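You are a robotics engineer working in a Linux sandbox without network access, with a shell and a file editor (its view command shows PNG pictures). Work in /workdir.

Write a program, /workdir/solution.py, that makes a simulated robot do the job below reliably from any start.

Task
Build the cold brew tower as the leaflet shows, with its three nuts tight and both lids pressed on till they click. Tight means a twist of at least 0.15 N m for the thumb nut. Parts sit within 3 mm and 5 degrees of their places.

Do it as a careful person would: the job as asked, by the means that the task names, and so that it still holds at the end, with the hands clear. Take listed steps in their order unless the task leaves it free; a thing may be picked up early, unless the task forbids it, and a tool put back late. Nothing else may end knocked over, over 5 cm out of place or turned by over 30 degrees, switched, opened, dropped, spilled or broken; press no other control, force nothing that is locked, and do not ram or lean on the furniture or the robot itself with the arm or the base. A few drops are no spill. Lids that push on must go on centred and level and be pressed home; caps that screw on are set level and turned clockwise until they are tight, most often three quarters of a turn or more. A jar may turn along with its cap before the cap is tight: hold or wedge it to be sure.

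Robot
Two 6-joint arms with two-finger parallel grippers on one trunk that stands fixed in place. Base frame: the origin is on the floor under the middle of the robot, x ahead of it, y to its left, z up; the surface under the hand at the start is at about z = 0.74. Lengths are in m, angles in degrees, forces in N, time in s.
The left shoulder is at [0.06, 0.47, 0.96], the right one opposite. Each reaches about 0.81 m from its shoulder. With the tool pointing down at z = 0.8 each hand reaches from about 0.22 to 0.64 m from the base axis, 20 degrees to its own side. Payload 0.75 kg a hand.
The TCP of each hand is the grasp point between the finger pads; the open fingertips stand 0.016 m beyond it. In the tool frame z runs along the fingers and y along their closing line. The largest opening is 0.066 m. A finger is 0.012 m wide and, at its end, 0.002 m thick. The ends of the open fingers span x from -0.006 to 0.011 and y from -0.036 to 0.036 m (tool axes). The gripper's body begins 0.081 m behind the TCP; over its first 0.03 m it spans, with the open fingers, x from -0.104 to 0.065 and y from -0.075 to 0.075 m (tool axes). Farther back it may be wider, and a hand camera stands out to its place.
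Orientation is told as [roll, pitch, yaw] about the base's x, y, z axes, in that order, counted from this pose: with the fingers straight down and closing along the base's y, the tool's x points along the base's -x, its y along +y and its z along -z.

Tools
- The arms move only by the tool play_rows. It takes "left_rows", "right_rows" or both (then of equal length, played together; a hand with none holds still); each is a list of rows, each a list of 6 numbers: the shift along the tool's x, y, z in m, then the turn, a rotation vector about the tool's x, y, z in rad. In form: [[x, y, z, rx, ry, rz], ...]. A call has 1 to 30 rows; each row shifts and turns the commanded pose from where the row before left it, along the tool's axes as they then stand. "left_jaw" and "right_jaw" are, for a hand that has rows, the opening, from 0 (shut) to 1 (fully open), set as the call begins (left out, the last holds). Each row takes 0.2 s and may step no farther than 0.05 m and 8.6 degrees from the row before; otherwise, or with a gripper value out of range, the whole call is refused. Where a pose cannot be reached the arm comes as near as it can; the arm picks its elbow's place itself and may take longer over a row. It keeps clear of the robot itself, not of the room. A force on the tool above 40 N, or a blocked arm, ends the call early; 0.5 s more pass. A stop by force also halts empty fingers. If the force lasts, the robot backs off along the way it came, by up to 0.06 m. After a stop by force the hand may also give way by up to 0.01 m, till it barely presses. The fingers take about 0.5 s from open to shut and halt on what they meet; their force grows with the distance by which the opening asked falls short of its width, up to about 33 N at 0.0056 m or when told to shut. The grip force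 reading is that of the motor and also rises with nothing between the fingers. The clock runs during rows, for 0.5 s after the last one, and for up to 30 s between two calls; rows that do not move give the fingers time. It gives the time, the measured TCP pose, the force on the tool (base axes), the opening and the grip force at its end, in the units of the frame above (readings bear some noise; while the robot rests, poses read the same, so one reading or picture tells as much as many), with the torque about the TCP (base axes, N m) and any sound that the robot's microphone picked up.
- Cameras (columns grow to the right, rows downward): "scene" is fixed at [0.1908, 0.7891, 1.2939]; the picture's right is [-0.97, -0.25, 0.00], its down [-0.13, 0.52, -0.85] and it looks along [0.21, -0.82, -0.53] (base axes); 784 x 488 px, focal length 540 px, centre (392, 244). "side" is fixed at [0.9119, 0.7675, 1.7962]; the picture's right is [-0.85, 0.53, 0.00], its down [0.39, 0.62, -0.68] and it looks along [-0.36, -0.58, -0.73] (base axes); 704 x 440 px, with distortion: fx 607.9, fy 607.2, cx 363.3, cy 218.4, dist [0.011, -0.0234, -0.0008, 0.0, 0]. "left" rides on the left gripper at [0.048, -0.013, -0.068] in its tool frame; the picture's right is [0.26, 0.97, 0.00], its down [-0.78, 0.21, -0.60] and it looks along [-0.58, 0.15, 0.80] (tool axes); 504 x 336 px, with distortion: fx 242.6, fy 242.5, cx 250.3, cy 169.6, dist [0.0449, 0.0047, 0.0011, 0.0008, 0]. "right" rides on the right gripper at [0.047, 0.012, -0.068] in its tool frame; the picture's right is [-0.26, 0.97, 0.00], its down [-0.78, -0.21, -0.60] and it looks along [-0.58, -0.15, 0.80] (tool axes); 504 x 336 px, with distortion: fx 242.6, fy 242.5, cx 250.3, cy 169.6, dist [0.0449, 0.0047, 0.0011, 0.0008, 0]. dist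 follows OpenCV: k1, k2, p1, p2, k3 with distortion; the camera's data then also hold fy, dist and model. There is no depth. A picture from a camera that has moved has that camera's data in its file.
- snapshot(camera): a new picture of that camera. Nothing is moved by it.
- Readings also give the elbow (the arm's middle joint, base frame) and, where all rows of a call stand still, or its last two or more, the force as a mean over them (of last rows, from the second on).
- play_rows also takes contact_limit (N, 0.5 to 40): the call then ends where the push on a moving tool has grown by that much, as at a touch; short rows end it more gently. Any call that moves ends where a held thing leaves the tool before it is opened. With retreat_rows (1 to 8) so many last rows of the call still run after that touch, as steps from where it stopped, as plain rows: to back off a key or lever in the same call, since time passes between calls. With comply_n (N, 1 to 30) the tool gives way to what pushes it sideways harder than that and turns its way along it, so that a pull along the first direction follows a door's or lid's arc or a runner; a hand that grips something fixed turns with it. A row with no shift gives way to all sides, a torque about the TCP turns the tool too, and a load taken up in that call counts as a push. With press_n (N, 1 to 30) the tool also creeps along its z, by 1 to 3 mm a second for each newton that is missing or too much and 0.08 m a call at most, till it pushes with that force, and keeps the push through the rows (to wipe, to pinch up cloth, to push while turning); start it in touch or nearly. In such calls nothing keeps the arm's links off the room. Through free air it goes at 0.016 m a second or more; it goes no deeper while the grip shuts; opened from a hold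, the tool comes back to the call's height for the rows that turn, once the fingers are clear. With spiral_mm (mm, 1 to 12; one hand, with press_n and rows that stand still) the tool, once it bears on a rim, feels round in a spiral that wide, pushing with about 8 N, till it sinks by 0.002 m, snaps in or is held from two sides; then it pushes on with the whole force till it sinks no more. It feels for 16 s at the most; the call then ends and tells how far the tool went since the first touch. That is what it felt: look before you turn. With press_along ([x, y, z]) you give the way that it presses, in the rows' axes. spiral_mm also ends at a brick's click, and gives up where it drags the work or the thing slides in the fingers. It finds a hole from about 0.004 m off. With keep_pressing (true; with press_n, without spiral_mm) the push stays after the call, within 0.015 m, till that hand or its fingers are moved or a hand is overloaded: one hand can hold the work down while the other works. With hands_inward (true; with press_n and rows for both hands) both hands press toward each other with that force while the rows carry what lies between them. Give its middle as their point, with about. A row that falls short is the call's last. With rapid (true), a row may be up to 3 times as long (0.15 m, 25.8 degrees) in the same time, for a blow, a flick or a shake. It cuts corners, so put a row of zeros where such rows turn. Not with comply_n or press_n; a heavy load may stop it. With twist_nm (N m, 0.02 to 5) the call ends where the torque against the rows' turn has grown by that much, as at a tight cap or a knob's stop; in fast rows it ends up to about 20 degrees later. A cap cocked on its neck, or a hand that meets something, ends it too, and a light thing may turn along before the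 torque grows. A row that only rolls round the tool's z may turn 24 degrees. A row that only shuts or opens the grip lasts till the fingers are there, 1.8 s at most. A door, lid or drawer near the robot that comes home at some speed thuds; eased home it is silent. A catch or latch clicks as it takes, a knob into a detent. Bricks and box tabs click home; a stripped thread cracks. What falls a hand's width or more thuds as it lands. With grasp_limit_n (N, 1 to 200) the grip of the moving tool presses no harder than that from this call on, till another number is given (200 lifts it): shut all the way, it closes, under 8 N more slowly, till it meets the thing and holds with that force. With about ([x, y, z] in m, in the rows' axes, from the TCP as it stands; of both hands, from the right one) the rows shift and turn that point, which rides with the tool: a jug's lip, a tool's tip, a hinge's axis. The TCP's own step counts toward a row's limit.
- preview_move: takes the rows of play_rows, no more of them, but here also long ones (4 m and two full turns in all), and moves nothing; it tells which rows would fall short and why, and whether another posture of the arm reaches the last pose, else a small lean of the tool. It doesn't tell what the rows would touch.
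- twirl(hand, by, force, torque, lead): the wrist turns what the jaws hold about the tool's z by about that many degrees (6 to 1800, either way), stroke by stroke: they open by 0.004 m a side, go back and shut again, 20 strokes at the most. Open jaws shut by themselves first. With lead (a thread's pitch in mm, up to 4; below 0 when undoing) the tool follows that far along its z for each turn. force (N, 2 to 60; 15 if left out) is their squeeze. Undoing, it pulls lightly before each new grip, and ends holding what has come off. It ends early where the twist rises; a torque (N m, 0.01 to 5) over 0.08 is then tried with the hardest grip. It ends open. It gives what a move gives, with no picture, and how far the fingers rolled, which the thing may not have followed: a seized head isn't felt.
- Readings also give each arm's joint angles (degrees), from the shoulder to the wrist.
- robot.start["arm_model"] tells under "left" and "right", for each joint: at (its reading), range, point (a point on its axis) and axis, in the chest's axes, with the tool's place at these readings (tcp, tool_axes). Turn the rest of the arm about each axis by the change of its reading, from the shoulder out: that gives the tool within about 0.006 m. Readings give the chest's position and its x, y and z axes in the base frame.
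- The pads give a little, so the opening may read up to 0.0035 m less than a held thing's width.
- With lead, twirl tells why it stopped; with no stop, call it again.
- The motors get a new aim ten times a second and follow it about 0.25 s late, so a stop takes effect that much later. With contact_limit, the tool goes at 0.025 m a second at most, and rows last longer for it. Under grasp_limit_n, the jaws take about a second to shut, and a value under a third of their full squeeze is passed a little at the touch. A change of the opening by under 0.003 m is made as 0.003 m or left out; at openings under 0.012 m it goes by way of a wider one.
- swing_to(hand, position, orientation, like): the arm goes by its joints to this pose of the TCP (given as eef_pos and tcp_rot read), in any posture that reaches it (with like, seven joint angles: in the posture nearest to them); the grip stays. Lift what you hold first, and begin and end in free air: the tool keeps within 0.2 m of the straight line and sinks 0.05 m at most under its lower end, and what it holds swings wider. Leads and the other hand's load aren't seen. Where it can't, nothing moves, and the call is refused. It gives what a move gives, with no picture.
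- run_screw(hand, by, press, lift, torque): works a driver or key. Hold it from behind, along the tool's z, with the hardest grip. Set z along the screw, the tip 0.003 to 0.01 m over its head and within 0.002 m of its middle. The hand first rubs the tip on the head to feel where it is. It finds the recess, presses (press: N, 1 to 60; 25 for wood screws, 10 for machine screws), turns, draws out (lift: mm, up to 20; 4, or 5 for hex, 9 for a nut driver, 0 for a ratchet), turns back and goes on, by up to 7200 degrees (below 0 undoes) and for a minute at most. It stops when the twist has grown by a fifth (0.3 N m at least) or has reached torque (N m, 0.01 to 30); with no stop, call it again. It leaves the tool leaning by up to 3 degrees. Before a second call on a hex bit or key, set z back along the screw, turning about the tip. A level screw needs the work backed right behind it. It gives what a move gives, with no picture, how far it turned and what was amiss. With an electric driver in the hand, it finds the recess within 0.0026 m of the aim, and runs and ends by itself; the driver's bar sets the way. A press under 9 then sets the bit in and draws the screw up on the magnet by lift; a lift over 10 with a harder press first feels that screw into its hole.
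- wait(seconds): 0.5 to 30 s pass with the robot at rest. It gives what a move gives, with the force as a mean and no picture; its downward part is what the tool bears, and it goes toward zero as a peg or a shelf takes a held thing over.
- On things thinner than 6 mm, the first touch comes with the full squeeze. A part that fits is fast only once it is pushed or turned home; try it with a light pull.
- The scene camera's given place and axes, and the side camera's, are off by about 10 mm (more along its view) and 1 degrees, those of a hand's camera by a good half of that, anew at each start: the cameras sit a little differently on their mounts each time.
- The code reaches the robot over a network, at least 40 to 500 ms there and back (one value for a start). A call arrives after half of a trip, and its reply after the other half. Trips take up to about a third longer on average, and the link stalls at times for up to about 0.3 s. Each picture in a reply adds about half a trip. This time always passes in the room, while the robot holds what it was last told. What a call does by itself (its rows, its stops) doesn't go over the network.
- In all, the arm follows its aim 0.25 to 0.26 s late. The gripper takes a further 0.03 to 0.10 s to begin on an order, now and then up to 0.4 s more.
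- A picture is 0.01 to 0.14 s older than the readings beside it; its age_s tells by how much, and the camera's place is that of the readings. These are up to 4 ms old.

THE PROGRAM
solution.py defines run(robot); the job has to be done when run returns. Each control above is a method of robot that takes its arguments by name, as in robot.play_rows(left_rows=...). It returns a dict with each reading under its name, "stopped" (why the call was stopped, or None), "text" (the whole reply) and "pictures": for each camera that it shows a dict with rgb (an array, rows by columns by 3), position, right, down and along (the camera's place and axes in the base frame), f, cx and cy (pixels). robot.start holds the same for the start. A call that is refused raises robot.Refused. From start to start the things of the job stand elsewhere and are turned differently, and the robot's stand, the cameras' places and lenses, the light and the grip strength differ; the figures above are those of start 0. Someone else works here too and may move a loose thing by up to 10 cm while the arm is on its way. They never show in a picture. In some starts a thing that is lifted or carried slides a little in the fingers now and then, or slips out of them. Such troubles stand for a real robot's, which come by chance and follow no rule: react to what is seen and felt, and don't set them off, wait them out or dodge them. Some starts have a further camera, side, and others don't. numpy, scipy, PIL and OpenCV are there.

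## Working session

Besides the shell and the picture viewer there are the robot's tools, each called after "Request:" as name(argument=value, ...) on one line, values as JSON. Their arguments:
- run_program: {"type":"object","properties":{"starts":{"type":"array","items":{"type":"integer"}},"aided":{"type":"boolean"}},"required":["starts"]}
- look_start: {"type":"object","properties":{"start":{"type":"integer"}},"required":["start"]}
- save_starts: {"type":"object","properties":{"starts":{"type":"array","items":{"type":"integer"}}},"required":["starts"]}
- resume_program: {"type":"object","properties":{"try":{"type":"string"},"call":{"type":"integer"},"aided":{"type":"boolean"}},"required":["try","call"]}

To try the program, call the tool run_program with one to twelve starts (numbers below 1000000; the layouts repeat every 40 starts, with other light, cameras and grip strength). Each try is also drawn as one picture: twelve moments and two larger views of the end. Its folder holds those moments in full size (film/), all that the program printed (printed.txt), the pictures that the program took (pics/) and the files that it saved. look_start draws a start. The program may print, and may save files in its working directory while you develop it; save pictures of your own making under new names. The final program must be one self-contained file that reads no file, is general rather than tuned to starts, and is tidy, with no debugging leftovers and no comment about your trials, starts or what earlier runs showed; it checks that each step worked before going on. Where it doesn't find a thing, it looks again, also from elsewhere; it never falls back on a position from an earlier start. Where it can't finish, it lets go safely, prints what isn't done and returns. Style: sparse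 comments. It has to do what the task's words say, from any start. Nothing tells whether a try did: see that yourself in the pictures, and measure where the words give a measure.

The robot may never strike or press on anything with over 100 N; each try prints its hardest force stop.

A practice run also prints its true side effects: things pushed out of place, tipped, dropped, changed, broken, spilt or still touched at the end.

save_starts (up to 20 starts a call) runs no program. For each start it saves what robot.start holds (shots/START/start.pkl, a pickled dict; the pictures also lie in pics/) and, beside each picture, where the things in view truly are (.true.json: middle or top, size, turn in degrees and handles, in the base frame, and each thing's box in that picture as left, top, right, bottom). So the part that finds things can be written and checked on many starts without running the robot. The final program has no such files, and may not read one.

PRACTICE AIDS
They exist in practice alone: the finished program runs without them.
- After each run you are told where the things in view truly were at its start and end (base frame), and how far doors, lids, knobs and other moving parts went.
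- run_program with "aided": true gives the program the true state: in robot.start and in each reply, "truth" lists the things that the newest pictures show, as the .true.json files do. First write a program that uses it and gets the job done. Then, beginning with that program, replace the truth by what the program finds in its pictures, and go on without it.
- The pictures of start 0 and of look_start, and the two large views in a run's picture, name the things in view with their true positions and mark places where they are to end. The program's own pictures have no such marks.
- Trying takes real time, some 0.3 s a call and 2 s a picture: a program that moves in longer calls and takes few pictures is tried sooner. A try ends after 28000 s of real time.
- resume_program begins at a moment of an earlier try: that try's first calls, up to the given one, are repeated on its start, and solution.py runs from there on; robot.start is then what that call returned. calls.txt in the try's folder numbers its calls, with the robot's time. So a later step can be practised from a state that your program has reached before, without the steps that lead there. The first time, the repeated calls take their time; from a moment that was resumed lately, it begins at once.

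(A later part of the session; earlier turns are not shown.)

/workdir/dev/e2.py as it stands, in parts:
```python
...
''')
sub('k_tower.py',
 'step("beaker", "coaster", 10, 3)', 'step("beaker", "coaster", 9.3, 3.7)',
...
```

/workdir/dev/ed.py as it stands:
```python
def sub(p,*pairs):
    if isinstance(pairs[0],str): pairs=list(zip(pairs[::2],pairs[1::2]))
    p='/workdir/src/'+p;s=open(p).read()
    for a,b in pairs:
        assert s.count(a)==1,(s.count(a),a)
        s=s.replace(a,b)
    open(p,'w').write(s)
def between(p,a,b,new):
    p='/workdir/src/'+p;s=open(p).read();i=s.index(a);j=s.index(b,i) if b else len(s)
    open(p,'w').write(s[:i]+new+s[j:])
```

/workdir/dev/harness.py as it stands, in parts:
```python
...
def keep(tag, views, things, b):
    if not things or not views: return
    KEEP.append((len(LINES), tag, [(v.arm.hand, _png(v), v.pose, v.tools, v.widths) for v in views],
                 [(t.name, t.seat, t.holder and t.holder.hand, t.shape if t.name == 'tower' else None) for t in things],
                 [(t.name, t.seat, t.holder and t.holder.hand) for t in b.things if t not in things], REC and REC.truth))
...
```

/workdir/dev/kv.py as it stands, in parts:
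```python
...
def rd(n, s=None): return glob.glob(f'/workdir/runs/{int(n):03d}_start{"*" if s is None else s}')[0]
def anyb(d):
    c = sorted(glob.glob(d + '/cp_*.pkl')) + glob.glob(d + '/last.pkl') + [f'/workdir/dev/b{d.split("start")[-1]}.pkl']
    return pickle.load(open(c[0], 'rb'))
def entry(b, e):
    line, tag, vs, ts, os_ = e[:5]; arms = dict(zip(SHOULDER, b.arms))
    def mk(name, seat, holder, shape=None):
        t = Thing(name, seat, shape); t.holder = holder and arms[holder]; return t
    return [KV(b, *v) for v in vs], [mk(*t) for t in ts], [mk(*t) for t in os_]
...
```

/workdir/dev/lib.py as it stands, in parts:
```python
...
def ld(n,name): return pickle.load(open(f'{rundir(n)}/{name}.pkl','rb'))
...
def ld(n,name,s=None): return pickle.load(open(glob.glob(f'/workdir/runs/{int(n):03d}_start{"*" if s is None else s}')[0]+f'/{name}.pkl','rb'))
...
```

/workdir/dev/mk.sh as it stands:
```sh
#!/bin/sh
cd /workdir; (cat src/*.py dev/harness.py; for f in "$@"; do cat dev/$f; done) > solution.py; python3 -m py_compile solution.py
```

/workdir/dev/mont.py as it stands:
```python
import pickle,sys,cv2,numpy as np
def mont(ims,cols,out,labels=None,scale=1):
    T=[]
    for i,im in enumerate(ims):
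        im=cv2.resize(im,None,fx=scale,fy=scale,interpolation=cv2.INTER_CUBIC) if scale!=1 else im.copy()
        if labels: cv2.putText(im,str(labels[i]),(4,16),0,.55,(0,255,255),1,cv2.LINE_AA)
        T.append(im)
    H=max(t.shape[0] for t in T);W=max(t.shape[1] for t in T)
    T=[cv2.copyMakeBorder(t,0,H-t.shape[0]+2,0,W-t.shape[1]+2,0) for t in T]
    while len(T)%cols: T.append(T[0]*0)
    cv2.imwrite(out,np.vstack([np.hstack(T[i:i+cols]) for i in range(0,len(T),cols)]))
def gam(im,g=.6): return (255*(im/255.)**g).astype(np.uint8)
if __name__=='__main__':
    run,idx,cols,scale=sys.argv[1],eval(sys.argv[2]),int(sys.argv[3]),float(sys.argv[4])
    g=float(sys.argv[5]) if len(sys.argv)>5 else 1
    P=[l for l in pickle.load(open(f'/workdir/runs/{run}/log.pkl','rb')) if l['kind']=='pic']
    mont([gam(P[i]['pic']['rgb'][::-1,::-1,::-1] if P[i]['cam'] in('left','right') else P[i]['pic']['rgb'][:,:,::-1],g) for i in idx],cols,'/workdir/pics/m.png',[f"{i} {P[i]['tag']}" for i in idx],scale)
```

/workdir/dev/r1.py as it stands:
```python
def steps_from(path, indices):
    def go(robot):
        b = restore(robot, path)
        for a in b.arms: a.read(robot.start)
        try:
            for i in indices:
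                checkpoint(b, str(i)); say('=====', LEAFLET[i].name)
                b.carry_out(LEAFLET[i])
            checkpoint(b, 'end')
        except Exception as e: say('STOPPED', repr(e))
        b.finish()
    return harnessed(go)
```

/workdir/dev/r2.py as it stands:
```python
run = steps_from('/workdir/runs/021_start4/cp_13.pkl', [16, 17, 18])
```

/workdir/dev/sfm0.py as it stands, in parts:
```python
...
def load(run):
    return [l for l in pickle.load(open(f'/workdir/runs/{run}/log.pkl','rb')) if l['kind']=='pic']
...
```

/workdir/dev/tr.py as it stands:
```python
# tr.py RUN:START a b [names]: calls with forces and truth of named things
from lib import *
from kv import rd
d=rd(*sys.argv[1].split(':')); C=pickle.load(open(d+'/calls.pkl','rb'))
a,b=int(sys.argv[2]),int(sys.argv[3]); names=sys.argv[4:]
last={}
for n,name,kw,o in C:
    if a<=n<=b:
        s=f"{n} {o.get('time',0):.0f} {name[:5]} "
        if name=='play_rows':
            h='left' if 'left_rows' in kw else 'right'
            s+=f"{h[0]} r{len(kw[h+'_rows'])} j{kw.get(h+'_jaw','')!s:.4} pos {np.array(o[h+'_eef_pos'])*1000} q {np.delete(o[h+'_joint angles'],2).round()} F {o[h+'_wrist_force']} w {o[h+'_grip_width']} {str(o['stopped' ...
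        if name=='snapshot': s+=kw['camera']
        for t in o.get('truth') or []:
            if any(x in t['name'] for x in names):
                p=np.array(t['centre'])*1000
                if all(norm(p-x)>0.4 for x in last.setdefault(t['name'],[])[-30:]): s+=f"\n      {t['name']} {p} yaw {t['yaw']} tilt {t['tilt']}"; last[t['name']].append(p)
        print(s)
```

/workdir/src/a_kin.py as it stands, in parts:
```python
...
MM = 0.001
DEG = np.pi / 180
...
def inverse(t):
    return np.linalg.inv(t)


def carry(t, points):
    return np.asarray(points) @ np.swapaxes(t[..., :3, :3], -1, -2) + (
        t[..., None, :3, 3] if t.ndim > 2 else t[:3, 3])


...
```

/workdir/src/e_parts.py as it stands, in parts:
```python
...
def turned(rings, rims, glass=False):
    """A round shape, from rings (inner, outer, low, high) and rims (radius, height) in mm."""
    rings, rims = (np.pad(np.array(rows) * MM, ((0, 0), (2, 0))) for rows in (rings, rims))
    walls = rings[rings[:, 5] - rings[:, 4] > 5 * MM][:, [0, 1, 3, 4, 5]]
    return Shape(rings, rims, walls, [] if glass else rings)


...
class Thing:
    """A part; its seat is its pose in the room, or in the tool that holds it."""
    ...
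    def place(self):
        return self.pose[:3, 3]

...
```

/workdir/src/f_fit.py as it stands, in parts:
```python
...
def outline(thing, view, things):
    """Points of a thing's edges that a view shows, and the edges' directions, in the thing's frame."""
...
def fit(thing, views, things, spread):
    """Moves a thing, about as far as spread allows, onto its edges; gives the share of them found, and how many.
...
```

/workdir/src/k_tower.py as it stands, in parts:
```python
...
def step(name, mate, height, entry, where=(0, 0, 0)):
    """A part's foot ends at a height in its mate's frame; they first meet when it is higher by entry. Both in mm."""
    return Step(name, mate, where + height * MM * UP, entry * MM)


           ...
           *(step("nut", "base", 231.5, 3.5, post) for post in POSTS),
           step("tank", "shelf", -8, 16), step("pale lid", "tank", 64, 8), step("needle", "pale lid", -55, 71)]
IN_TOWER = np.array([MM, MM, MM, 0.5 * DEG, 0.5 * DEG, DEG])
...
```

```bash
cd /workdir; cat runs/022_start4/say.txt | cut -c1-230
```

```text
[1003 1849 1650] CHECKPOINT 16
[1003 1849 1650] ===== tank
[1008 1862 1662] inspect tank 1.16 [ 0.1  -0.75 -2.17] [ 450.76 -451.15  736.49]
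[1008 1862 1663] plan tank right 1.34 (0.0, 20, array([  -4.,   31.,   98.,   15.,   66., -144.]))
[1012 1869 1668] last look 0.54 264 1.02 [ 0.02 -0.06 -0.05]
[1017 1876 1673] grip 57.7 [-0.4   0.07  0.96]
[1019 1878 1676] in hand 1 0.58 407 pad [-0.18  0.24  0.29] foot [-1.68 -0.5   0.35] [-1.45 -0.43  0.53] 57.7
[1019 1878 1676] bring 1.35 [[58.0, 21.0, 64.0, 1.0, 76.0, -5.0], [58.0, 21.0, 72.0, 1.0, 68.0, -5.0]]
[1022 1886 1685] in hand 1 0.51 359 pad [ 0.03 -0.04  0.04] foot [ 0.12 -0.04  0.04] [ 0.07  0.05 -0.02] 57.7
[1024 1891 1691] tower 0.72 303 [ 0.43 -0.25 -1.02] [-0.02  0.01  0.21] 0.45 [('r', np.float64(1.7)), ('l', np.float64(0.1))]
[1034 1915 1722] in hand 1 0.51 363 pad [-0.01  0.05 -0.1 ] foot [-0.03  0.04 -0.1 ] [-0.02 -0.01  0.01] 57.7
[1034 1915 1723] tower 0.66 513 [-0.36 -0.45 -0.  ] [-0.09  0.11  0.56] 0.49 [('l', np.float64(0.6)), ('l', np.float64(0.4))]
[1034 1915 1723] mate 0.7 293 [-0.01 -0.06 -0.02]
[1034 1915 1723] against 0.55 446 [ 1.71  1.13 -1.72] [ 0.39 -0.4  -0.13]
[1034 1915 1723] off [ 1.85  0.28 21.76] 0.4 1.35
[1041 1924 1730] probed [ 0.9  -0.11 19.61] [ 1.    0.13 -4.53] [3.1 6.  1.4]
[1043 1924 1731] in hand 1 0.53 373 pad [ 0.03  0.63 -0.08] foot [-0.05 -0.01 -0.06] [-0.43  0.41  0.16] 57.7
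[1043 1924 1732] tower 0.62 278 [ 1.86  1.17 -1.43] [-0.    0.01  0.44] 0.5 [('l', np.float64(0.2))]
[1043 1924 1732] mate 0.71 137 [-0.04  0.01 -0.  ]
[1043 1924 1732] against 0.52 242 [ 1.33  0.81 -1.63] [ 0.04 -0.46 -0.  ]
[1043 1924 1732] in? [ 1.63 -5.41  0.11]
[1044 1926 1736] lower -2 [-0.04 -0.91  1.85] [3.2 6.3 1.9]
[1051 1934 1746] tower 0.8 516 [ 1.83  1.09 -1.31] [-0.03 -0.04 -0.74] 0.45 [('l', np.float64(0.3)), ('r', np.float64(1.0))]
[1051 1934 1746] CHECK tank 0.54 374 [ 0.75 -0.75 -0.12] [-0.14  0.03]
[1051 1934 1746] CHECKPOINT 17
[1051 1934 1746] ===== pale lid
[1056 1950 1758] inspect pale lid 1.31 [-0.27 -0.38  1.23] [ 309.71 -394.54  743.  ]
[1056 1950 1758] plan pale lid right 0.48 (0.0, 25, array([   0.,   21.,  133.,   32.,   44., -147.]))
[1060 1956 1763] last look 0.97 147 1.16 [-0.67 -0.15 -0.19]
[1065 1962 1768] grip 56.6 [2.91 0.79 1.17]
[1067 1965 1772] in hand 1 0.96 187 pad [ 2.01 -0.26  1.18] foot [ 1.9  -0.01  1.17] [ 0.09 -1.11 -0.05] 56.6
[1067 1965 1772] bring 0.35 [[62.0, 20.0, 66.0, -11.0, 73.0, 29.0], [62.0, 20.0, 71.0, -11.0, 69.0, 30.0]]
[1070 1972 1781] in hand 1 0.94 184 pad [ 0.   -0.   -0.14] foot [ 0.03 -0.02 -0.14] [ 0.05  0.1  -0.02] 56.6
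[1078 1986 1798] in hand 1 0.96 187 pad [ 0.01  0.01 -0.02] foot [ 0.02  0.02 -0.02] [ 0.02 -0.02 -0.01] 56.6
[1078 1986 1798] tower 0.61 145 [-0.5   0.09 -0.83] [ 0.05  0.01 -1.04] 0.48 [('r', np.float64(1.6)), ('l', np.float64(1.1)), ('l', np.float64(0.1))]
[1078 1986 1798] mate 0.47 369 [ 0.23 -0.97 -0.16]
[1078 1986 1798] against 0.7 186 [ 0.04 -0.84 -1.99] [ 0.51  1.97 -0.22]
[1078 1986 1798] off [ 1.18 -2.25 15.65] 2.5 0.34
[1082 1992 1810] probed [ 0.11  0.05 13.  ] [ 0.09  0.15 -6.09] [2.1 3.3 2.2]
[1084 1992 1812] in hand 1 0.86 169 pad [ 0.34 -0.3  -0.05] foot [-0.05  0.11 -0.04] [-0.49 -2.17  0.22] 56.6
[1084 1992 1812] tower 0.63 111 [ 0.4   0.29 -1.52] [-0.01  0.01  1.06] 0.48 [('r', np.float64(2.0)), ('l', np.float64(0.8))]
[1084 1992 1813] mate 0.5 171 [0.42 1.04 0.06]
[1084 1992 1813] against 0.88 126 [ 1.21  1.81 -1.8 ] [ 0.56  1.97 -0.24]
[1084 1992 1813] in? [ 1.82 -6.82  0.31]
[1085 1994 1821] lower -2 [0.48 0.55 2.74] [1.  3.1 1.2]
[1092 2002 1828] tower 0.67 182 [ 0.88  0.7  -1.88] [ 0.06  0.01 -1.33] 0.52 [('l', np.float64(0.2)), ('r', np.float64(1.5))]
[1092 2002 1828] CHECK pale lid 0.82 239 [-0.22 -0.15  0.77] [0.58 1.21]
[1092 2002 1829] press right 1.26 9
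[1099 2016 1838] ODD play_rows {'heard': 'snap'}
[1100 2017 1842] force 3 [-0.14 -0.18  3.23] [4.1 6.1 8.7] snap
[1101 2019 1847] CHECKPOINT 18
[1101 2019 1847] ===== needle
[1107 2032 1857] inspect needle 1.02 [-1.53 -1.32 -0.7 ] [ 449.78 -367.75  739.99]
[1107 2032 1858] plan needle right 1.04 (0.0, 69, array([  -9.,   49.,   86.,   52.,   97., -142.]))
[1111 2039 1863] last look 0.73 51 0.97 [ 0.05 -0.08 -0.5 ]
[1116 2045 1868] grip 15.0 [ 0.07  0.46 -0.02]
[1118 2048 1871] in hand 1 0.83 75 pad [ 1.36 -2.04  0.25] foot [-0.09 -3.9   0.36] [-0.54  0.75  1.3 ] 15.0
[1118 2048 1871] bring 0.99 [[37.0, 27.0, 63.0, 71.0, 89.0, -91.0], [37.0, 30.0, 75.0, 72.0, 84.0, -105.0]]
[1121 2053 1876] in hand 1 0.83 75 pad [ 0.33 -0.33  0.01] foot [-0.73  0.31 -0.02] [-0.18 -0.69  0.45] 15.0
[1129 2068 1888] in hand 1 0.89 79 pad [ 0.12 -0.14 -0.07] foot [ 0.41 -0.42 -0.06] [ 0.03  0.25 -0.1 ] 14.8
[1129 2068 1889] tower 0.71 357 [-0.12 -0.14 -0.21] [0.03 0.11 0.08] 0.63 [('l', np.float64(0.3)), ('l', np.float64(0.8))]
[1129 2068 1889] mate 0.76 234 [-0.    0.02  0.04]
[1129 2068 1889] against 0.69 126 [ 1.85  2.21 -1.62] [ 0.03  0.29 -0.11]
[1129 2068 1889] off [ 2.99  5.52 83.47] 0.9 0.99
[1136 2076 1895] probed [-0.77 -0.26 75.32] [ 0.41  0.35 -6.33] [0.7 0.8 2. ]
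[1138 2076 1896] in hand 1 0.86 76 pad [ 0.29 -0.28  0.02] foot [0.14 0.05 0.01] [-0.02 -0.24 -0.  ] 14.8
[1138 2076 1897] tower 0.71 184 [ 1.46  2.7  -1.39] [-0.01 -0.03  0.29] 0.6 [('l', np.float64(0.1))]
[1138 2076 1897] mate 0.72 118 [0.07 0.12 0.06]
[1138 2076 1897] against 0.72 60 [-0.07  0.26 -0.41] [-0.01 -0.11  0.03]
[1138 2076 1897] in? [ 0.21 -5.8   0.65]
[1139 2079 1910] lower 32 [0.46 0.34 0.35] [0.6 0.1 2.6]
[1140 2081 1920] lower -2 [ 0.66  0.96 -0.53] [-0.3 -1.4  2.2]
[1148 2091 1929] tower 0.71 406 [ 1.09  1.77 -0.08] [-0.24  0.04  0.14] 0.56 [('l', np.float64(0.8)), ('r', np.float64(2.4))]
[1148 2091 1929] CHECK needle 0.71 96 [ 0.37  0.57 -3.29] [-0.16  0.03]
[1148 2091 1929] CHECKPOINT end
[1150 2101 1934] real 284 cpu 27
```

View /workdir/runs/022_start4/film.png

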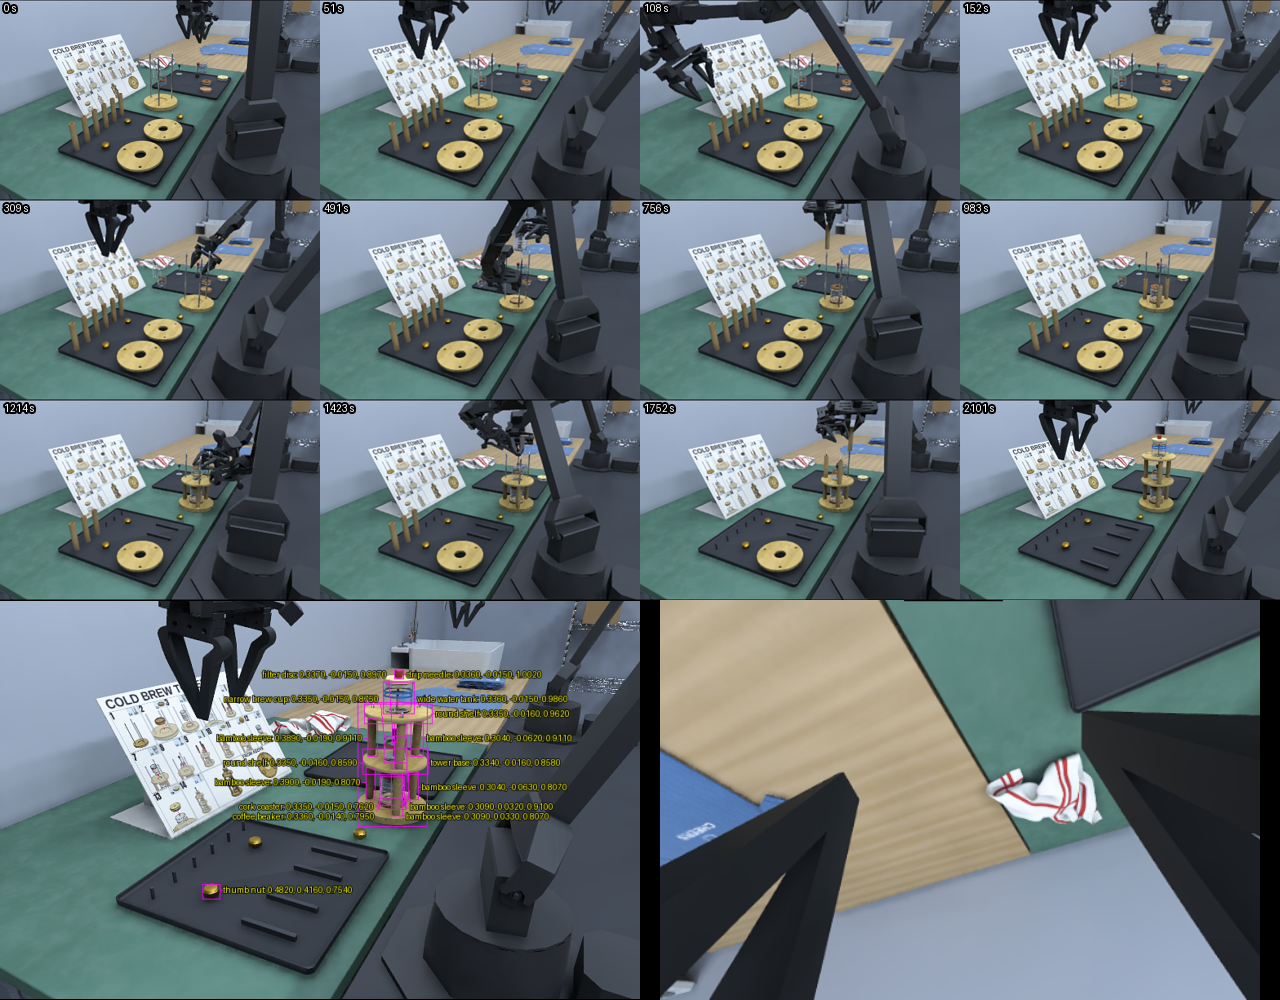

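```bash
cd /workdir/dev; export OMP_NUM_THREADS=1; python3 kv.py 22; python3 - <<'EOF'
from lib import *
C=ld(22,'calls')
for n,name,kw,o in C[::-1]:
    if o.get('truth'):
        for t in o['truth']:
            if any(x in t['name'] for x in ('needle','tank','shelf','base')): print(n,t)
        if n<1146: break
EOF
```

```text
0 inspect tank L3 | 1 last tank L5 | 2 hand tank L7 | 3 hand tank L9 | 4 tower tower L10 | 5 hand tank L11 | 6 tower tower L12 | 7 gauge tank L13 | 8 hand tank L17 | 9 tower tower L18 | 10 gauge tank L19 | 11 tower tower L23 | 12 check tank L24 | 13 inspect pale lid L27 | 14 last pale lid L29 | 15 hand pale lid L31 | 16 hand pale lid L33 | 17 hand pale lid L34 | 18 tower tower L35 | 19 gauge pale lid L36 | 20 hand pale lid L40 | 21 tower tower L41 | 22 gauge pale lid L42 | 23 tower tower L46 | 24 check pale lid L47 | 25 inspect needle L53 | 26 last needle L55 | 27 hand needle L57 | 28 hand needle L59 | 29 hand needle L60 | 30 tower tower L61 | 31 gauge needle L62 | 32 hand needle L66 | 33 tower tower L67 | 34 gauge needle L68 | 35 tower tower L73 | 36 check needle L74
1150 {'name': 'tower base', 'centre': [0.334, -0.016, 0.858], 'size': [0.15, 0.15, 0.235], 'yaw': -93.0, 'tilt': 0, 'foot_top_z': [0.74, 0.975]}
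1150 {'name': 'round shelf', 'centre': [0.335, -0.016, 0.962], 'size': [0.136, 0.136, 0.008], 'yaw': 27.0, 'tilt': 0, 'foot_top_z': [0.958, 0.966]}
1150 {'name': 'round shelf', 'centre': [0.335, -0.016, 0.859], 'size': [0.136, 0.136, 0.008], 'yaw': -93.0, 'tilt': 0, 'foot_top_z': [0.855, 0.863]}
1150 {'name': 'wide water tank', 'centre': [0.336, -0.015, 0.986], 'size': [0.058, 0.058, 0.072], 'yaw': -139.0, 'tilt': 0, 'foot_top_z': [0.95, 1.022]}
1150 {'name': 'drip needle', 'centre': [0.336, -0.015, 1.002], 'size': [0.016, 0.016, 0.089], 'yaw': 105.0, 'tilt': 0, 'foot_top_z': [0.957, 1.046]}
1149 {'name': 'tower base', 'centre': [0.334, -0.016, 0.858], 'size': [0.15, 0.15, 0.235], 'yaw': -93.0, 'tilt': 0, 'foot_top_z': [0.74, 0.975]}
1149 {'name': 'round shelf', 'centre': [0.335, -0.016, 0.962], 'size': [0.136, 0.136, 0.008], 'yaw': 27.0, 'tilt': 0, 'foot_top_z': [0.958, 0.966]}
1149 {'name': 'round shelf', 'centre': [0.335, -0.016, 0.859], 'size': [0.136, 0.136, 0.008], 'yaw': -93.0, 'tilt': 0, 'foot_top_z': [0.855, 0.863]}
1149 {'name': 'wide water tank', 'centre': [0.336, -0.015, 0.986], 'size': [0.058, 0.058, 0.072], 'yaw': -139.0, 'tilt': 0, 'foot_top_z': [0.95, 1.022]}
1149 {'name': 'drip needle', 'centre': [0.336, -0.015, 1.002], 'size': [0.016, 0.016, 0.089], 'yaw': 105.0, 'tilt': 0, 'foot_top_z': [0.957, 1.046]}
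1148 {'name': 'tower base', 'centre': [0.334, -0.016, 0.858], 'size': [0.15, 0.15, 0.235], 'yaw': -93.0, 'tilt': 0, 'foot_top_z': [0.74, 0.975]}
1148 {'name': 'round shelf', 'centre': [0.335, -0.016, 0.962], 'size': [0.136, 0.136, 0.008], 'yaw': 27.0, 'tilt': 0, 'foot_top_z': [0.958, 0.966]}
1148 {'name': 'round shelf', 'centre': [0.335, -0.016, 0.859], 'size': [0.136, 0.136, 0.008], 'yaw': -93.0, 'tilt': 0, 'foot_top_z': [0.855, 0.863]}
1148 {'name': 'wide water tank', 'centre': [0.336, -0.015, 0.986], 'size': [0.058, 0.058, 0.072], 'yaw': -139.0, 'tilt': 0, 'foot_top_z': [0.95, 1.022]}
1148 {'name': 'drip needle', 'centre': [0.336, -0.015, 1.002], 'size': [0.016, 0.016, 0.089], 'yaw': 105.0, 'tilt': 0, 'foot_top_z': [0.957, 1.046]}
1147 {'name': 'tower base', 'centre': [0.334, -0.016, 0.858], 'size': [0.15, 0.15, 0.235], 'yaw': -93.0, 'tilt': 0, 'foot_top_z': [0.74, 0.975]}
1147 {'name': 'round shelf', 'centre': [0.335, -0.016, 0.962], 'size': [0.136, 0.136, 0.008], 'yaw': 27.0, 'tilt': 0, 'foot_top_z': [0.958, 0.966]}
1147 {'name': 'round shelf', 'centre': [0.335, -0.016, 0.859], 'size': [0.136, 0.136, 0.008], 'yaw': -93.0, 'tilt': 0, 'foot_top_z': [0.855, 0.863]}
1147 {'name': 'wide water tank', 'centre': [0.336, -0.015, 0.986], 'size': [0.058, 0.058, 0.072], 'yaw': -139.0, 'tilt': 0, 'foot_top_z': [0.95, 1.022]}
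1147 {'name': 'drip needle', 'centre': [0.336, -0.015, 1.002], 'size': [0.016, 0.016, 0.089], 'yaw': 105.0, 'tilt': 0, 'foot_top_z': [0.957, 1.046]}
1146 {'name': 'tower base', 'centre': [0.334, -0.016, 0.858], 'size': [0.15, 0.15, 0.235], 'yaw': -93.0, 'tilt': 0, 'foot_top_z': [0.74, 0.975]}
1146 {'name': 'round shelf', 'centre': [0.335, -0.016, 0.962], 'size': [0.136, 0.136, 0.008], 'yaw': 27.0, 'tilt': 0, 'foot_top_z': [0.958, 0.966]}
1146 {'name': 'round shelf', 'centre': [0.335, -0.016, 0.859], 'size': [0.136, 0.136, 0.008], 'yaw': -93.0, 'tilt': 0, 'foot_top_z': [0.855, 0.863]}
1146 {'name': 'wide water tank', 'centre': [0.336, -0.015, 0.986], 'size': [0.058, 0.058, 0.072], 'yaw': -139.0, 'tilt': 0, 'foot_top_z': [0.95, 1.022]}
1146 {'name': 'drip needle', 'centre': [0.336, -0.015, 1.002], 'size': [0.016, 0.016, 0.089], 'yaw': 105.0, 'tilt': 0, 'foot_top_z': [0.957, 1.046]}
1145 {'name': 'tower base', 'centre': [0.334, -0.016, 0.858], 'size': [0.15, 0.15, 0.235], 'yaw': -93.0, 'tilt': 0, 'foot_top_z': [0.74, 0.975]}
1145 {'name': 'round shelf', 'centre': [0.335, -0.016, 0.962], 'size': [0.136, 0.136, 0.008], 'yaw': 27.0, 'tilt': 0, 'foot_top_z': [0.958, 0.966]}
1145 {'name': 'round shelf', 'centre': [0.335, -0.016, 0.859], 'size': [0.136, 0.136, 0.008], 'yaw': -93.0, 'tilt': 0, 'foot_top_z': [0.855, 0.863]}
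1145 {'name': 'wide water tank', 'centre': [0.336, -0.015, 0.986], 'size': [0.058, 0.058, 0.072], 'yaw': -139.0, 'tilt': 0, 'foot_top_z': [0.95, 1.022]}
1145 {'name': 'drip needle', 'centre': [0.336, -0.015, 1.002], 'size': [0.016, 0.016, 0.089], 'yaw': 105.0, 'tilt': 0, 'foot_top_z': [0.957, 1.046]}
```

```bash
cd /workdir/dev; export OMP_NUM_THREADS=1; python3 kv.py 22 36 24 size=420 cols=2 zoom=150 bare=1; python3 tr.py 22:4 1136 1146 needle; ls /workdir/pics | head -50
```

```text
1136 2076 play_ r r5 j pos [ 345.5  -28.5 1131.6] q [ 36.  27.  67.  75.  88. -94.] F [0.7, 0.8, 2.0] w 0.0148 
      drip needle [ 336.  -16. 1070.] yaw 104.0 tilt 1
1137 0 snaps left
1138 0 snaps right
1139 2079 play_ r r7 j pos [ 347.9  -24.5 1098.3] q [ 36.  28.  71.  75.  86. -99.] F [0.6, 0.1, 2.6] w 0.015 
      drip needle [ 337.  -14. 1036.] yaw 103.0 tilt 1
1140 2081 play_ r r7 j pos [ 349.2  -23.1 1064. ] q [  36.   30.   75.   76.   85. -104.] F [-0.3, -1.4, 2.2] w 0.015 
      drip needle [ 338.  -13. 1002.] yaw 103.0 tilt 1
1141 2082 play_ r r1 j0.36 pos [ 349.2  -23.1 1063.8] q [  36.   30.   75.   76.   85. -104.] F [-0.3, 0.5, 1.7] w 0.0239 
      drip needle [ 336.  -15. 1002.] yaw 105.0 tilt 0
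1142 2083 play_ r r4 j pos [ 349.3  -22.4 1075.4] q [  36.   29.   73.   76.   85. -102.] F [1.8, 0.5, -2.8] w 0.0239 
1143 2085 play_ r r5 j pos [ 347.7  -21.5 1089.5] q [  36.   29.   72.   76.   86. -100.] F [0.7, 0.3, -2.7] w 0.0239 
1144 2087 play_ l r5 j pos [ 391.7   81.  1056. ] q [ 31.  34.  58.  54.  98. -94.] F [-0.8, -0.7, -3.3] w 0.0657 
1145 0 snaps left
1146 2088 play_ r r1 j1.0 pos [ 346.7  -21.5 1091.4] q [  36.   29.   71.   76.   86. -100.] F [-0.6, 0.1, -2.1] w 0.0658 
leaf.png
m.png
m0.png
m1.png
```

View /workdir/pics/m.png

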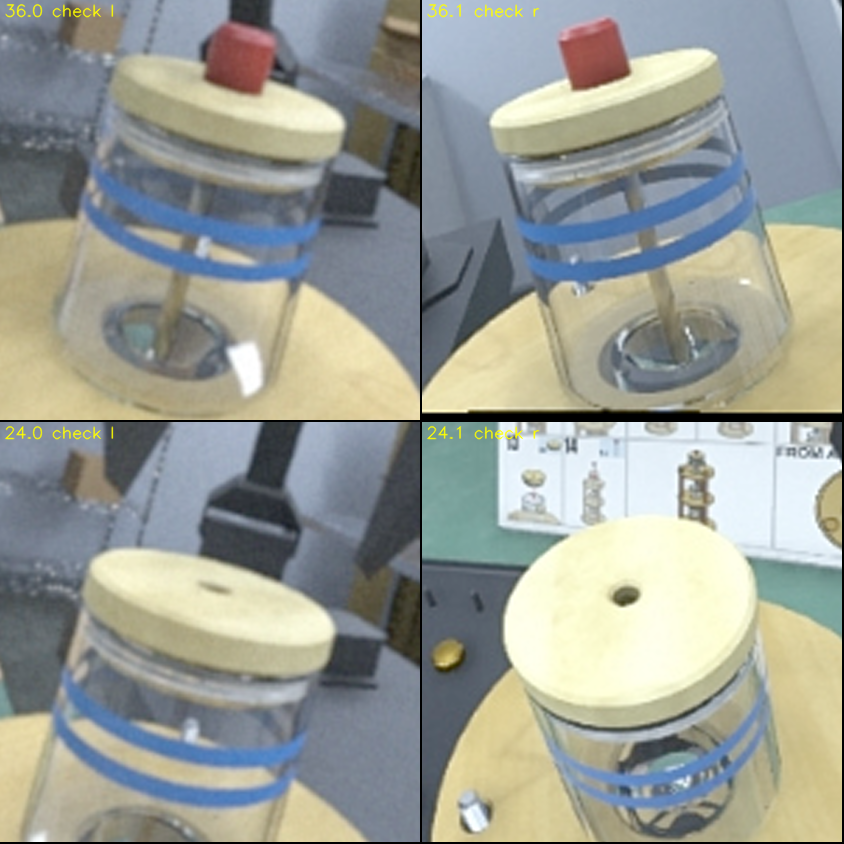

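```bash
cd /workdir/dev; export OMP_NUM_THREADS=1; python3 kv.py 22 36 25 27 31.01 size=400 cols=3 zoom=110
```

```text
(no output)
```

View /workdir/pics/m.png

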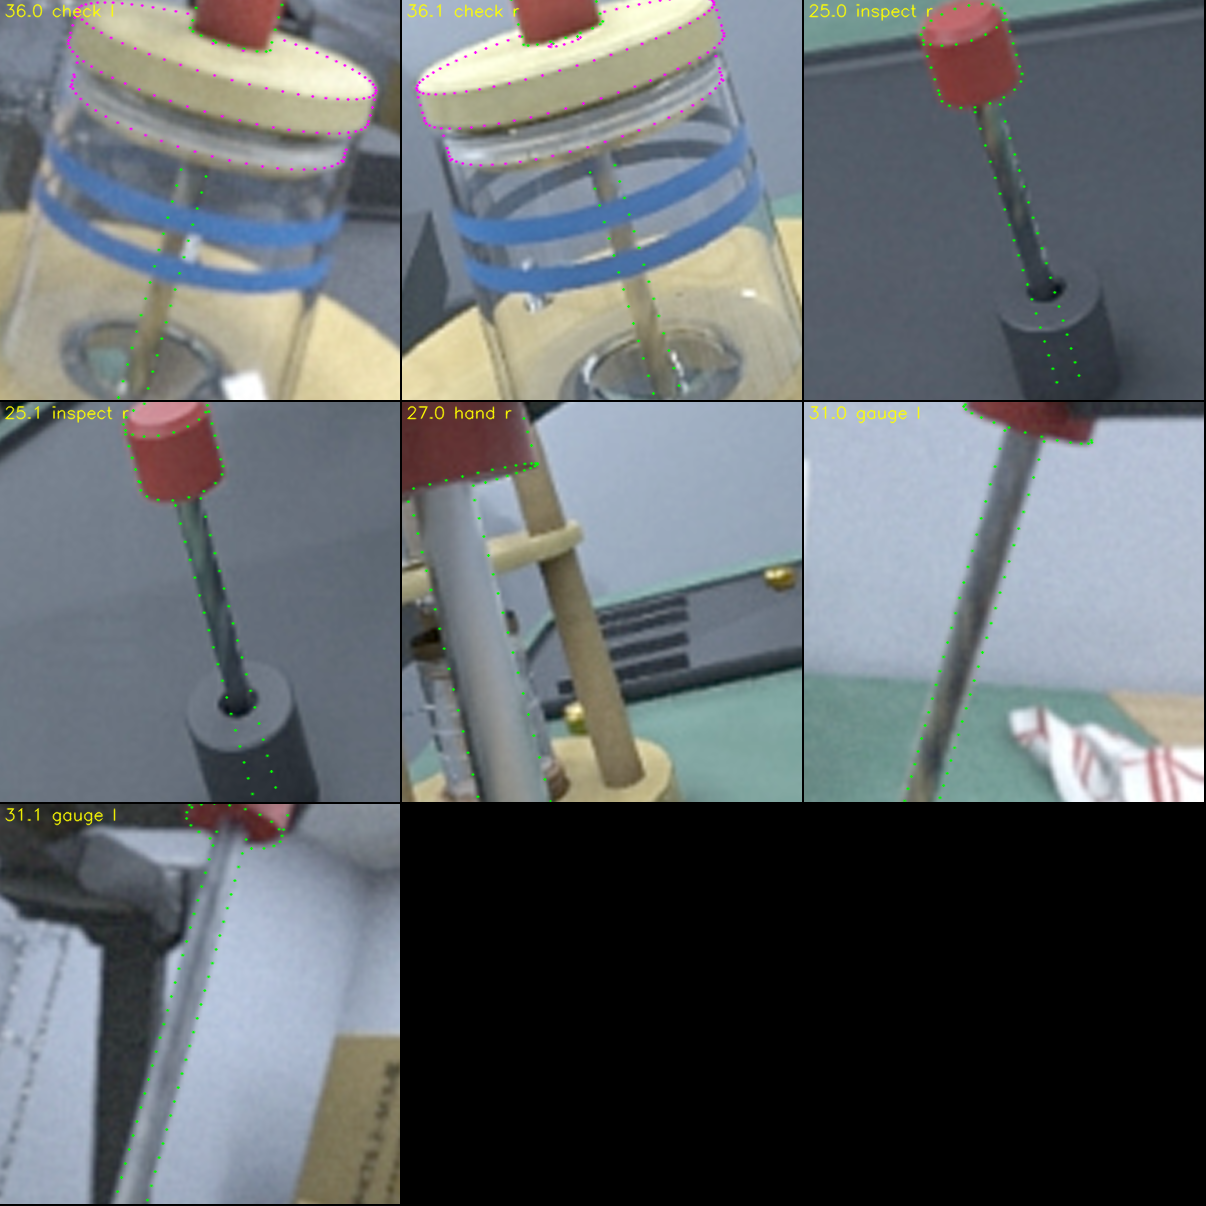

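View /workdir/pics/leaf.png

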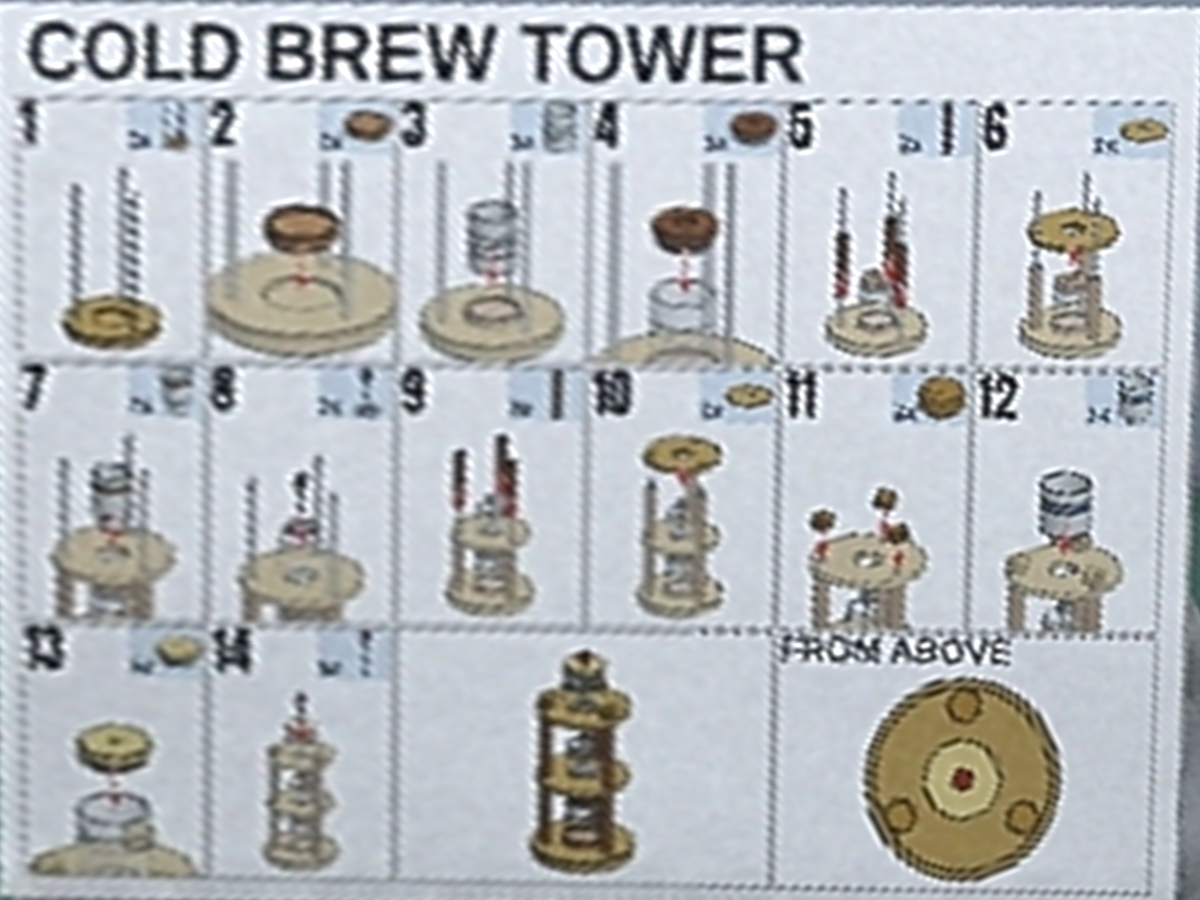

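```bash
cd /workdir/dev; export OMP_NUM_THREADS=1; python3 - <<'EOF'
from kv import *
d=rd(22);b=anyb(d);K=pickle.load(open(d+'/keep.pkl','rb'))
for i in (24,36):
    V,T,O=entry(b,K[i]); al=T+O
    base=[t for t in al if t.name=='base'][0]
    for name in ('shelf','tank','pale lid','needle'):
        c=[t for t in al if t.name==name]; t=max(c,key=lambda t:t.place[2])
        for vs in (V[:1],V[1:],V):
            s=t.seat; r=fit(t,vs,al,np.array([1,1,2,0,0,0])*MM); print(i,name,np.round(r,2),carry(inverse(base.seat),t.place)*1000,end=' | '); t.seat=s
        print()
EOF
python3 kv.py 22 0 1 2 12 size=400 cols=3 bare=1; cat /workdir/shots/0/pics/*scene*.true.json 2>/dev/null | head -c 900; ls /workdir/shots/0 /workdir/shots/0/pics
```

```text
24 shelf [ 0.64 73.  ] [ -0.19   0.16 218.06] | 24 shelf [ 0.78 66.  ] [ -0.31  -0.12 218.01] | 24 shelf [  0.7 139. ] [ -0.29  -0.11 217.98] | 
24 tank [  0.54 140.  ] [  1.23   0.15 210.26] | 24 tank [  0.57 103.  ] [  0.36  -0.48 210.63] | 24 tank [  0.54 237.  ] [  0.77  -0.24 209.93] | 
24 pale lid [  0.84 130.  ] [  1.07  -0.08 274.93] | 24 pale lid [  0.82 112.  ] [  0.91  -0.98 274.63] | 24 pale lid [  0.82 237.  ] [  0.81  -0.92 274.67] | 
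24 needle [ 0.73 27.  ] [ 139.08 -338.9     4.37] | 24 needle [0. 0.] [ 138.91 -339.07    5.64] | 24 needle [ 0.73 27.  ] [ 139.08 -338.9     4.37] | 
36 shelf [ 0.71 84.  ] [ -0.49  -0.74 217.8 ] | 36 shelf [ 0.73 85.  ] [ -0.38  -0.32 217.9 ] | 36 shelf [  0.71 167.  ] [ -0.42  -0.48 217.92] | 
36 tank [  0.49 142.  ] [  0.89   0.04 210.38] | 36 tank [  0.68 192.  ] [  0.58  -0.45 209.95] | 36 tank [  0.57 329.  ] [  0.59  -0.62 210.03] | 
36 pale lid [  0.74 100.  ] [  1.01  -0.48 274.02] | 36 pale lid [  0.75 103.  ] [  0.72  -0.79 274.09] | 36 pale lid [  0.75 202.  ] [  0.79  -0.58 274.02] | 
36 needle [ 0.66 45.  ] [  1.27  -0.24 215.67] | 36 needle [ 0.84 57.  ] [  1.25   0.01 215.6 ] | 36 needle [  0.74 101.  ] [  1.27  -0.16 215.67] | 
{"time_s": 0.0, "things": [{"name": "tower base", "centre": [0.48, -0.045, 0.858], "size": [0.15, 0.15, 0.235], "yaw": 57.0, "tilt": 0, "foot_top_z": [0.74, 0.975], "box": [314, 114, 393, 262]}, {"name": "bamboo sleeve", "centre": [0.549, 0.37, 0.792], "size": [0.018, 0.017, 0.095], "yaw": 92.0, "tilt": 0, "foot_top_z": [0.745, 0.84], "box": [184, 336, 214, 400]}, {"name": "bamboo sleeve", "centre": [0.551, 0.32, 0.792], "size": [0.018, 0.017, 0.095], "yaw": 92.0, "tilt": 0, "foot_top_z": [0.745, 0.84], "box": [205, 311, 231, 372]}, {"name": "bamboo sleeve", "centre": [0.552, 0.27, 0.792], "size": [0.018, 0.017, 0.095], "yaw": 92.0, "tilt": 0, "foot_top_z": [0.745, 0.84], "box": [223, 288, 247, 347]}, {"name": "bamboo sleeve", "centre": [0.554, 0.22, 0.792], "size": [0.018, 0.017, 0.095], "yaw": 92.0, "tilt": 0, "foot_top_z": [0.745, 0.84], "box": [240, 268, 261, 325]}, {"name": "bamboo /workdir/shots/0:
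pics
start.pkl

/workdir/shots/0/pics:
000_left.json
000_left.png
000_left.true.json
000_right.json
000_right.png
000_right.true.json
000_scene.json
000_scene.png
000_scene.true.json
000_side.json
000_side.png
000_side.true.json
```

View /workdir/pics/m.png

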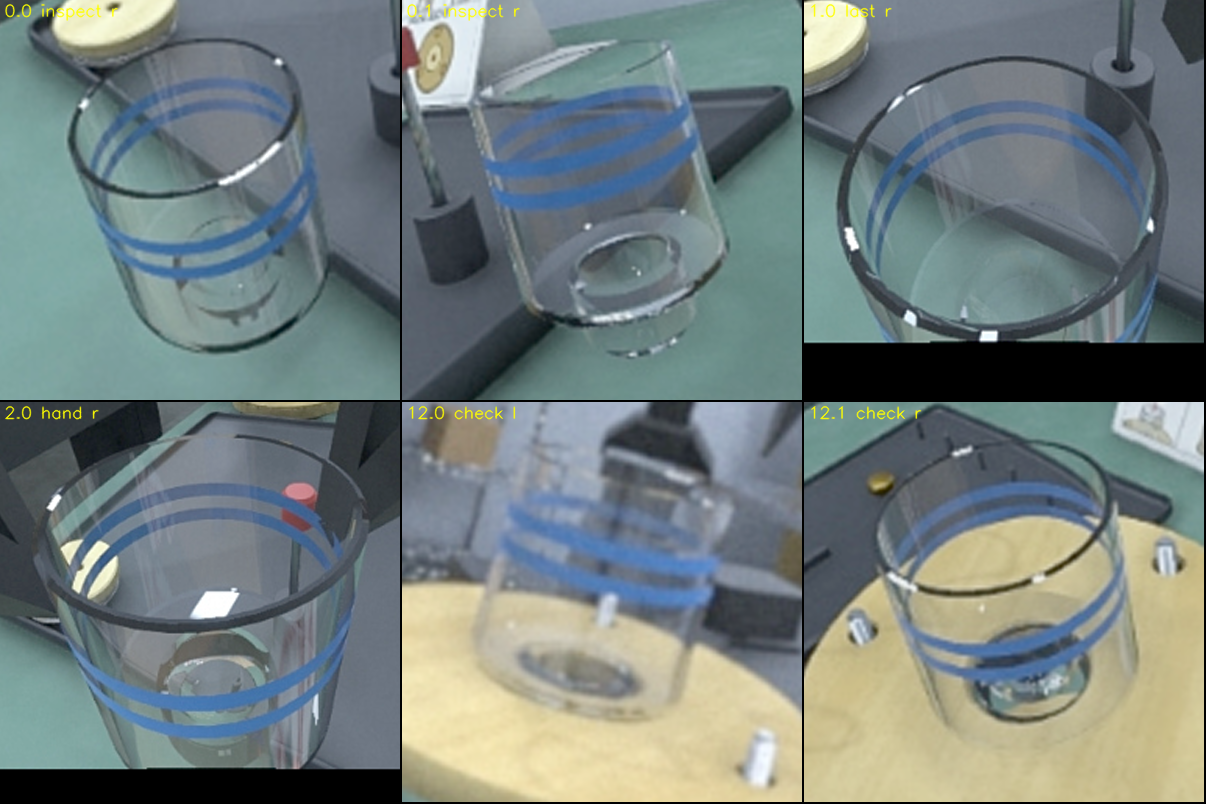

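```bash
cd /workdir/dev; export OMP_NUM_THREADS=1; python3 - <<'EOF'
from kv import *
d=rd(22);b=anyb(d);K=pickle.load(open(d+'/keep.pkl','rb'))
for i in (13,14,15,19,22,24,31):
    V,T,O=entry(b,K[i]); al=T+O
    t=[t for t in al if t.name=='pale lid'][0]
    for v in V:
        s=t.seat; r=fit(t,[v],al,np.array([MM,MM,MM,DEG,DEG,0]))
        out=[]
        for rad in (3.2,3.6):
            h=Thing('h',t.seat,turned([(0,0,0,0)],[(rad,17)],True)); h.shape.glass=False; h.holder=t.holder
            if len(outline(h,v,[x for x in al if x is not t])[0])<10: continue
            r2=fit(h,[v],[x for x in al if x is not t],np.array([0.1,0.1,2,0,0,0])*MM)
            out.append((rad,round(float(r2[0]),2),round(17+(inverse(t.seat)@h.seat)[2,3]*1000,1)))
        print(i,np.round(r,2),out); t.seat=s
EOF
python3 kv.py 22 13 14 15 24.1 19.0 size=400 cols=3
```

```text
13 [  0.96 131.  ] [(3.2, 1.0, np.float64(16.1)), (3.6, 1.0, np.float64(16.3))]
13 [  0.97 129.  ] [(3.2, 1.0, np.float64(16.1)), (3.6, 1.0, np.float64(16.5))]
14 [  0.99 148.  ] [(3.2, 1.0, np.float64(16.0)), (3.6, 0.47, np.float64(15.7))]
15 [  0.98 187.  ] [(3.2, 1.0, np.float64(15.9)), (3.6, 0.44, np.float64(16.3))]
19 [  0.83 111.  ] []
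19 [  0.91 124.  ] [(3.2, 0.92, np.float64(18.6)), (3.6, 0.83, np.float64(18.6))]
19 [  0.97 186.  ] [(3.2, 1.0, np.float64(16.0)), (3.6, 0.44, np.float64(16.4))]
22 [  0.88 127.  ] [(3.2, 0.75, np.float64(19.5)), (3.6, 0.67, np.float64(19.4))]
22 [  0.87 166.  ] [(3.2, 1.0, np.float64(16.0)), (3.6, 0.44, np.float64(16.4))]
24 [  0.84 129.  ] [(3.2, 0.75, np.float64(16.4)), (3.6, 0.92, np.float64(16.5))]
24 [  0.87 119.  ] [(3.2, 1.0, np.float64(16.1)), (3.6, 1.0, np.float64(16.2))]
31 [  0.89 125.  ] [(3.2, 1.0, np.float64(16.0)), (3.6, 0.58, np.float64(16.4))]
31 [  0.83 141.  ] [(3.2, 0.5, np.float64(21.5)), (3.6, 1.0, np.float64(16.5))]
31 [0. 0.] []
```

View /workdir/pics/m.png

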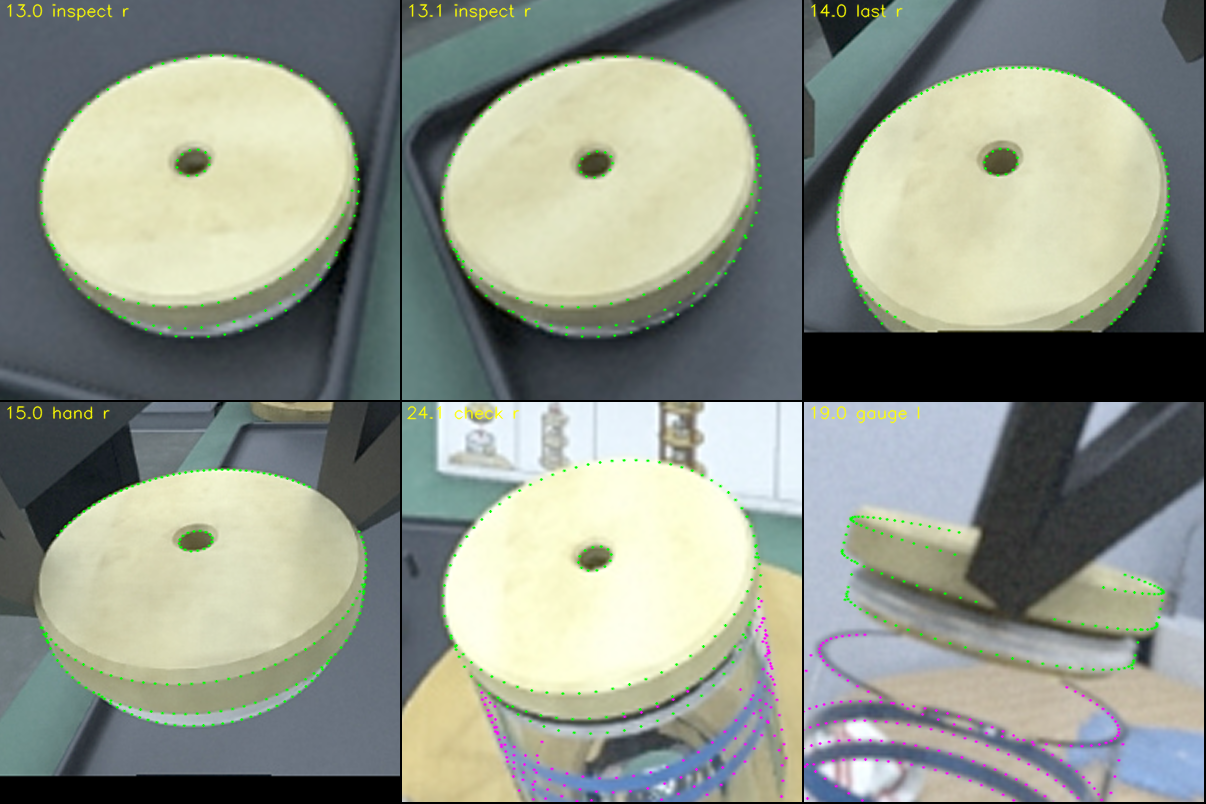

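```bash
cd /workdir/dev; python3 - <<'EOF'
from ed import *
sub('k_tower.py','step("needle", "pale lid", -55, 71)','step("needle", "pale lid", -58.3, 74.5)')
EOF
echo "run = steps_from('/workdir/runs/021_start4/cp_13.pkl', [13])" > r2.py; ./mk.sh r1.py r2.py
```

```text
(no output)
```

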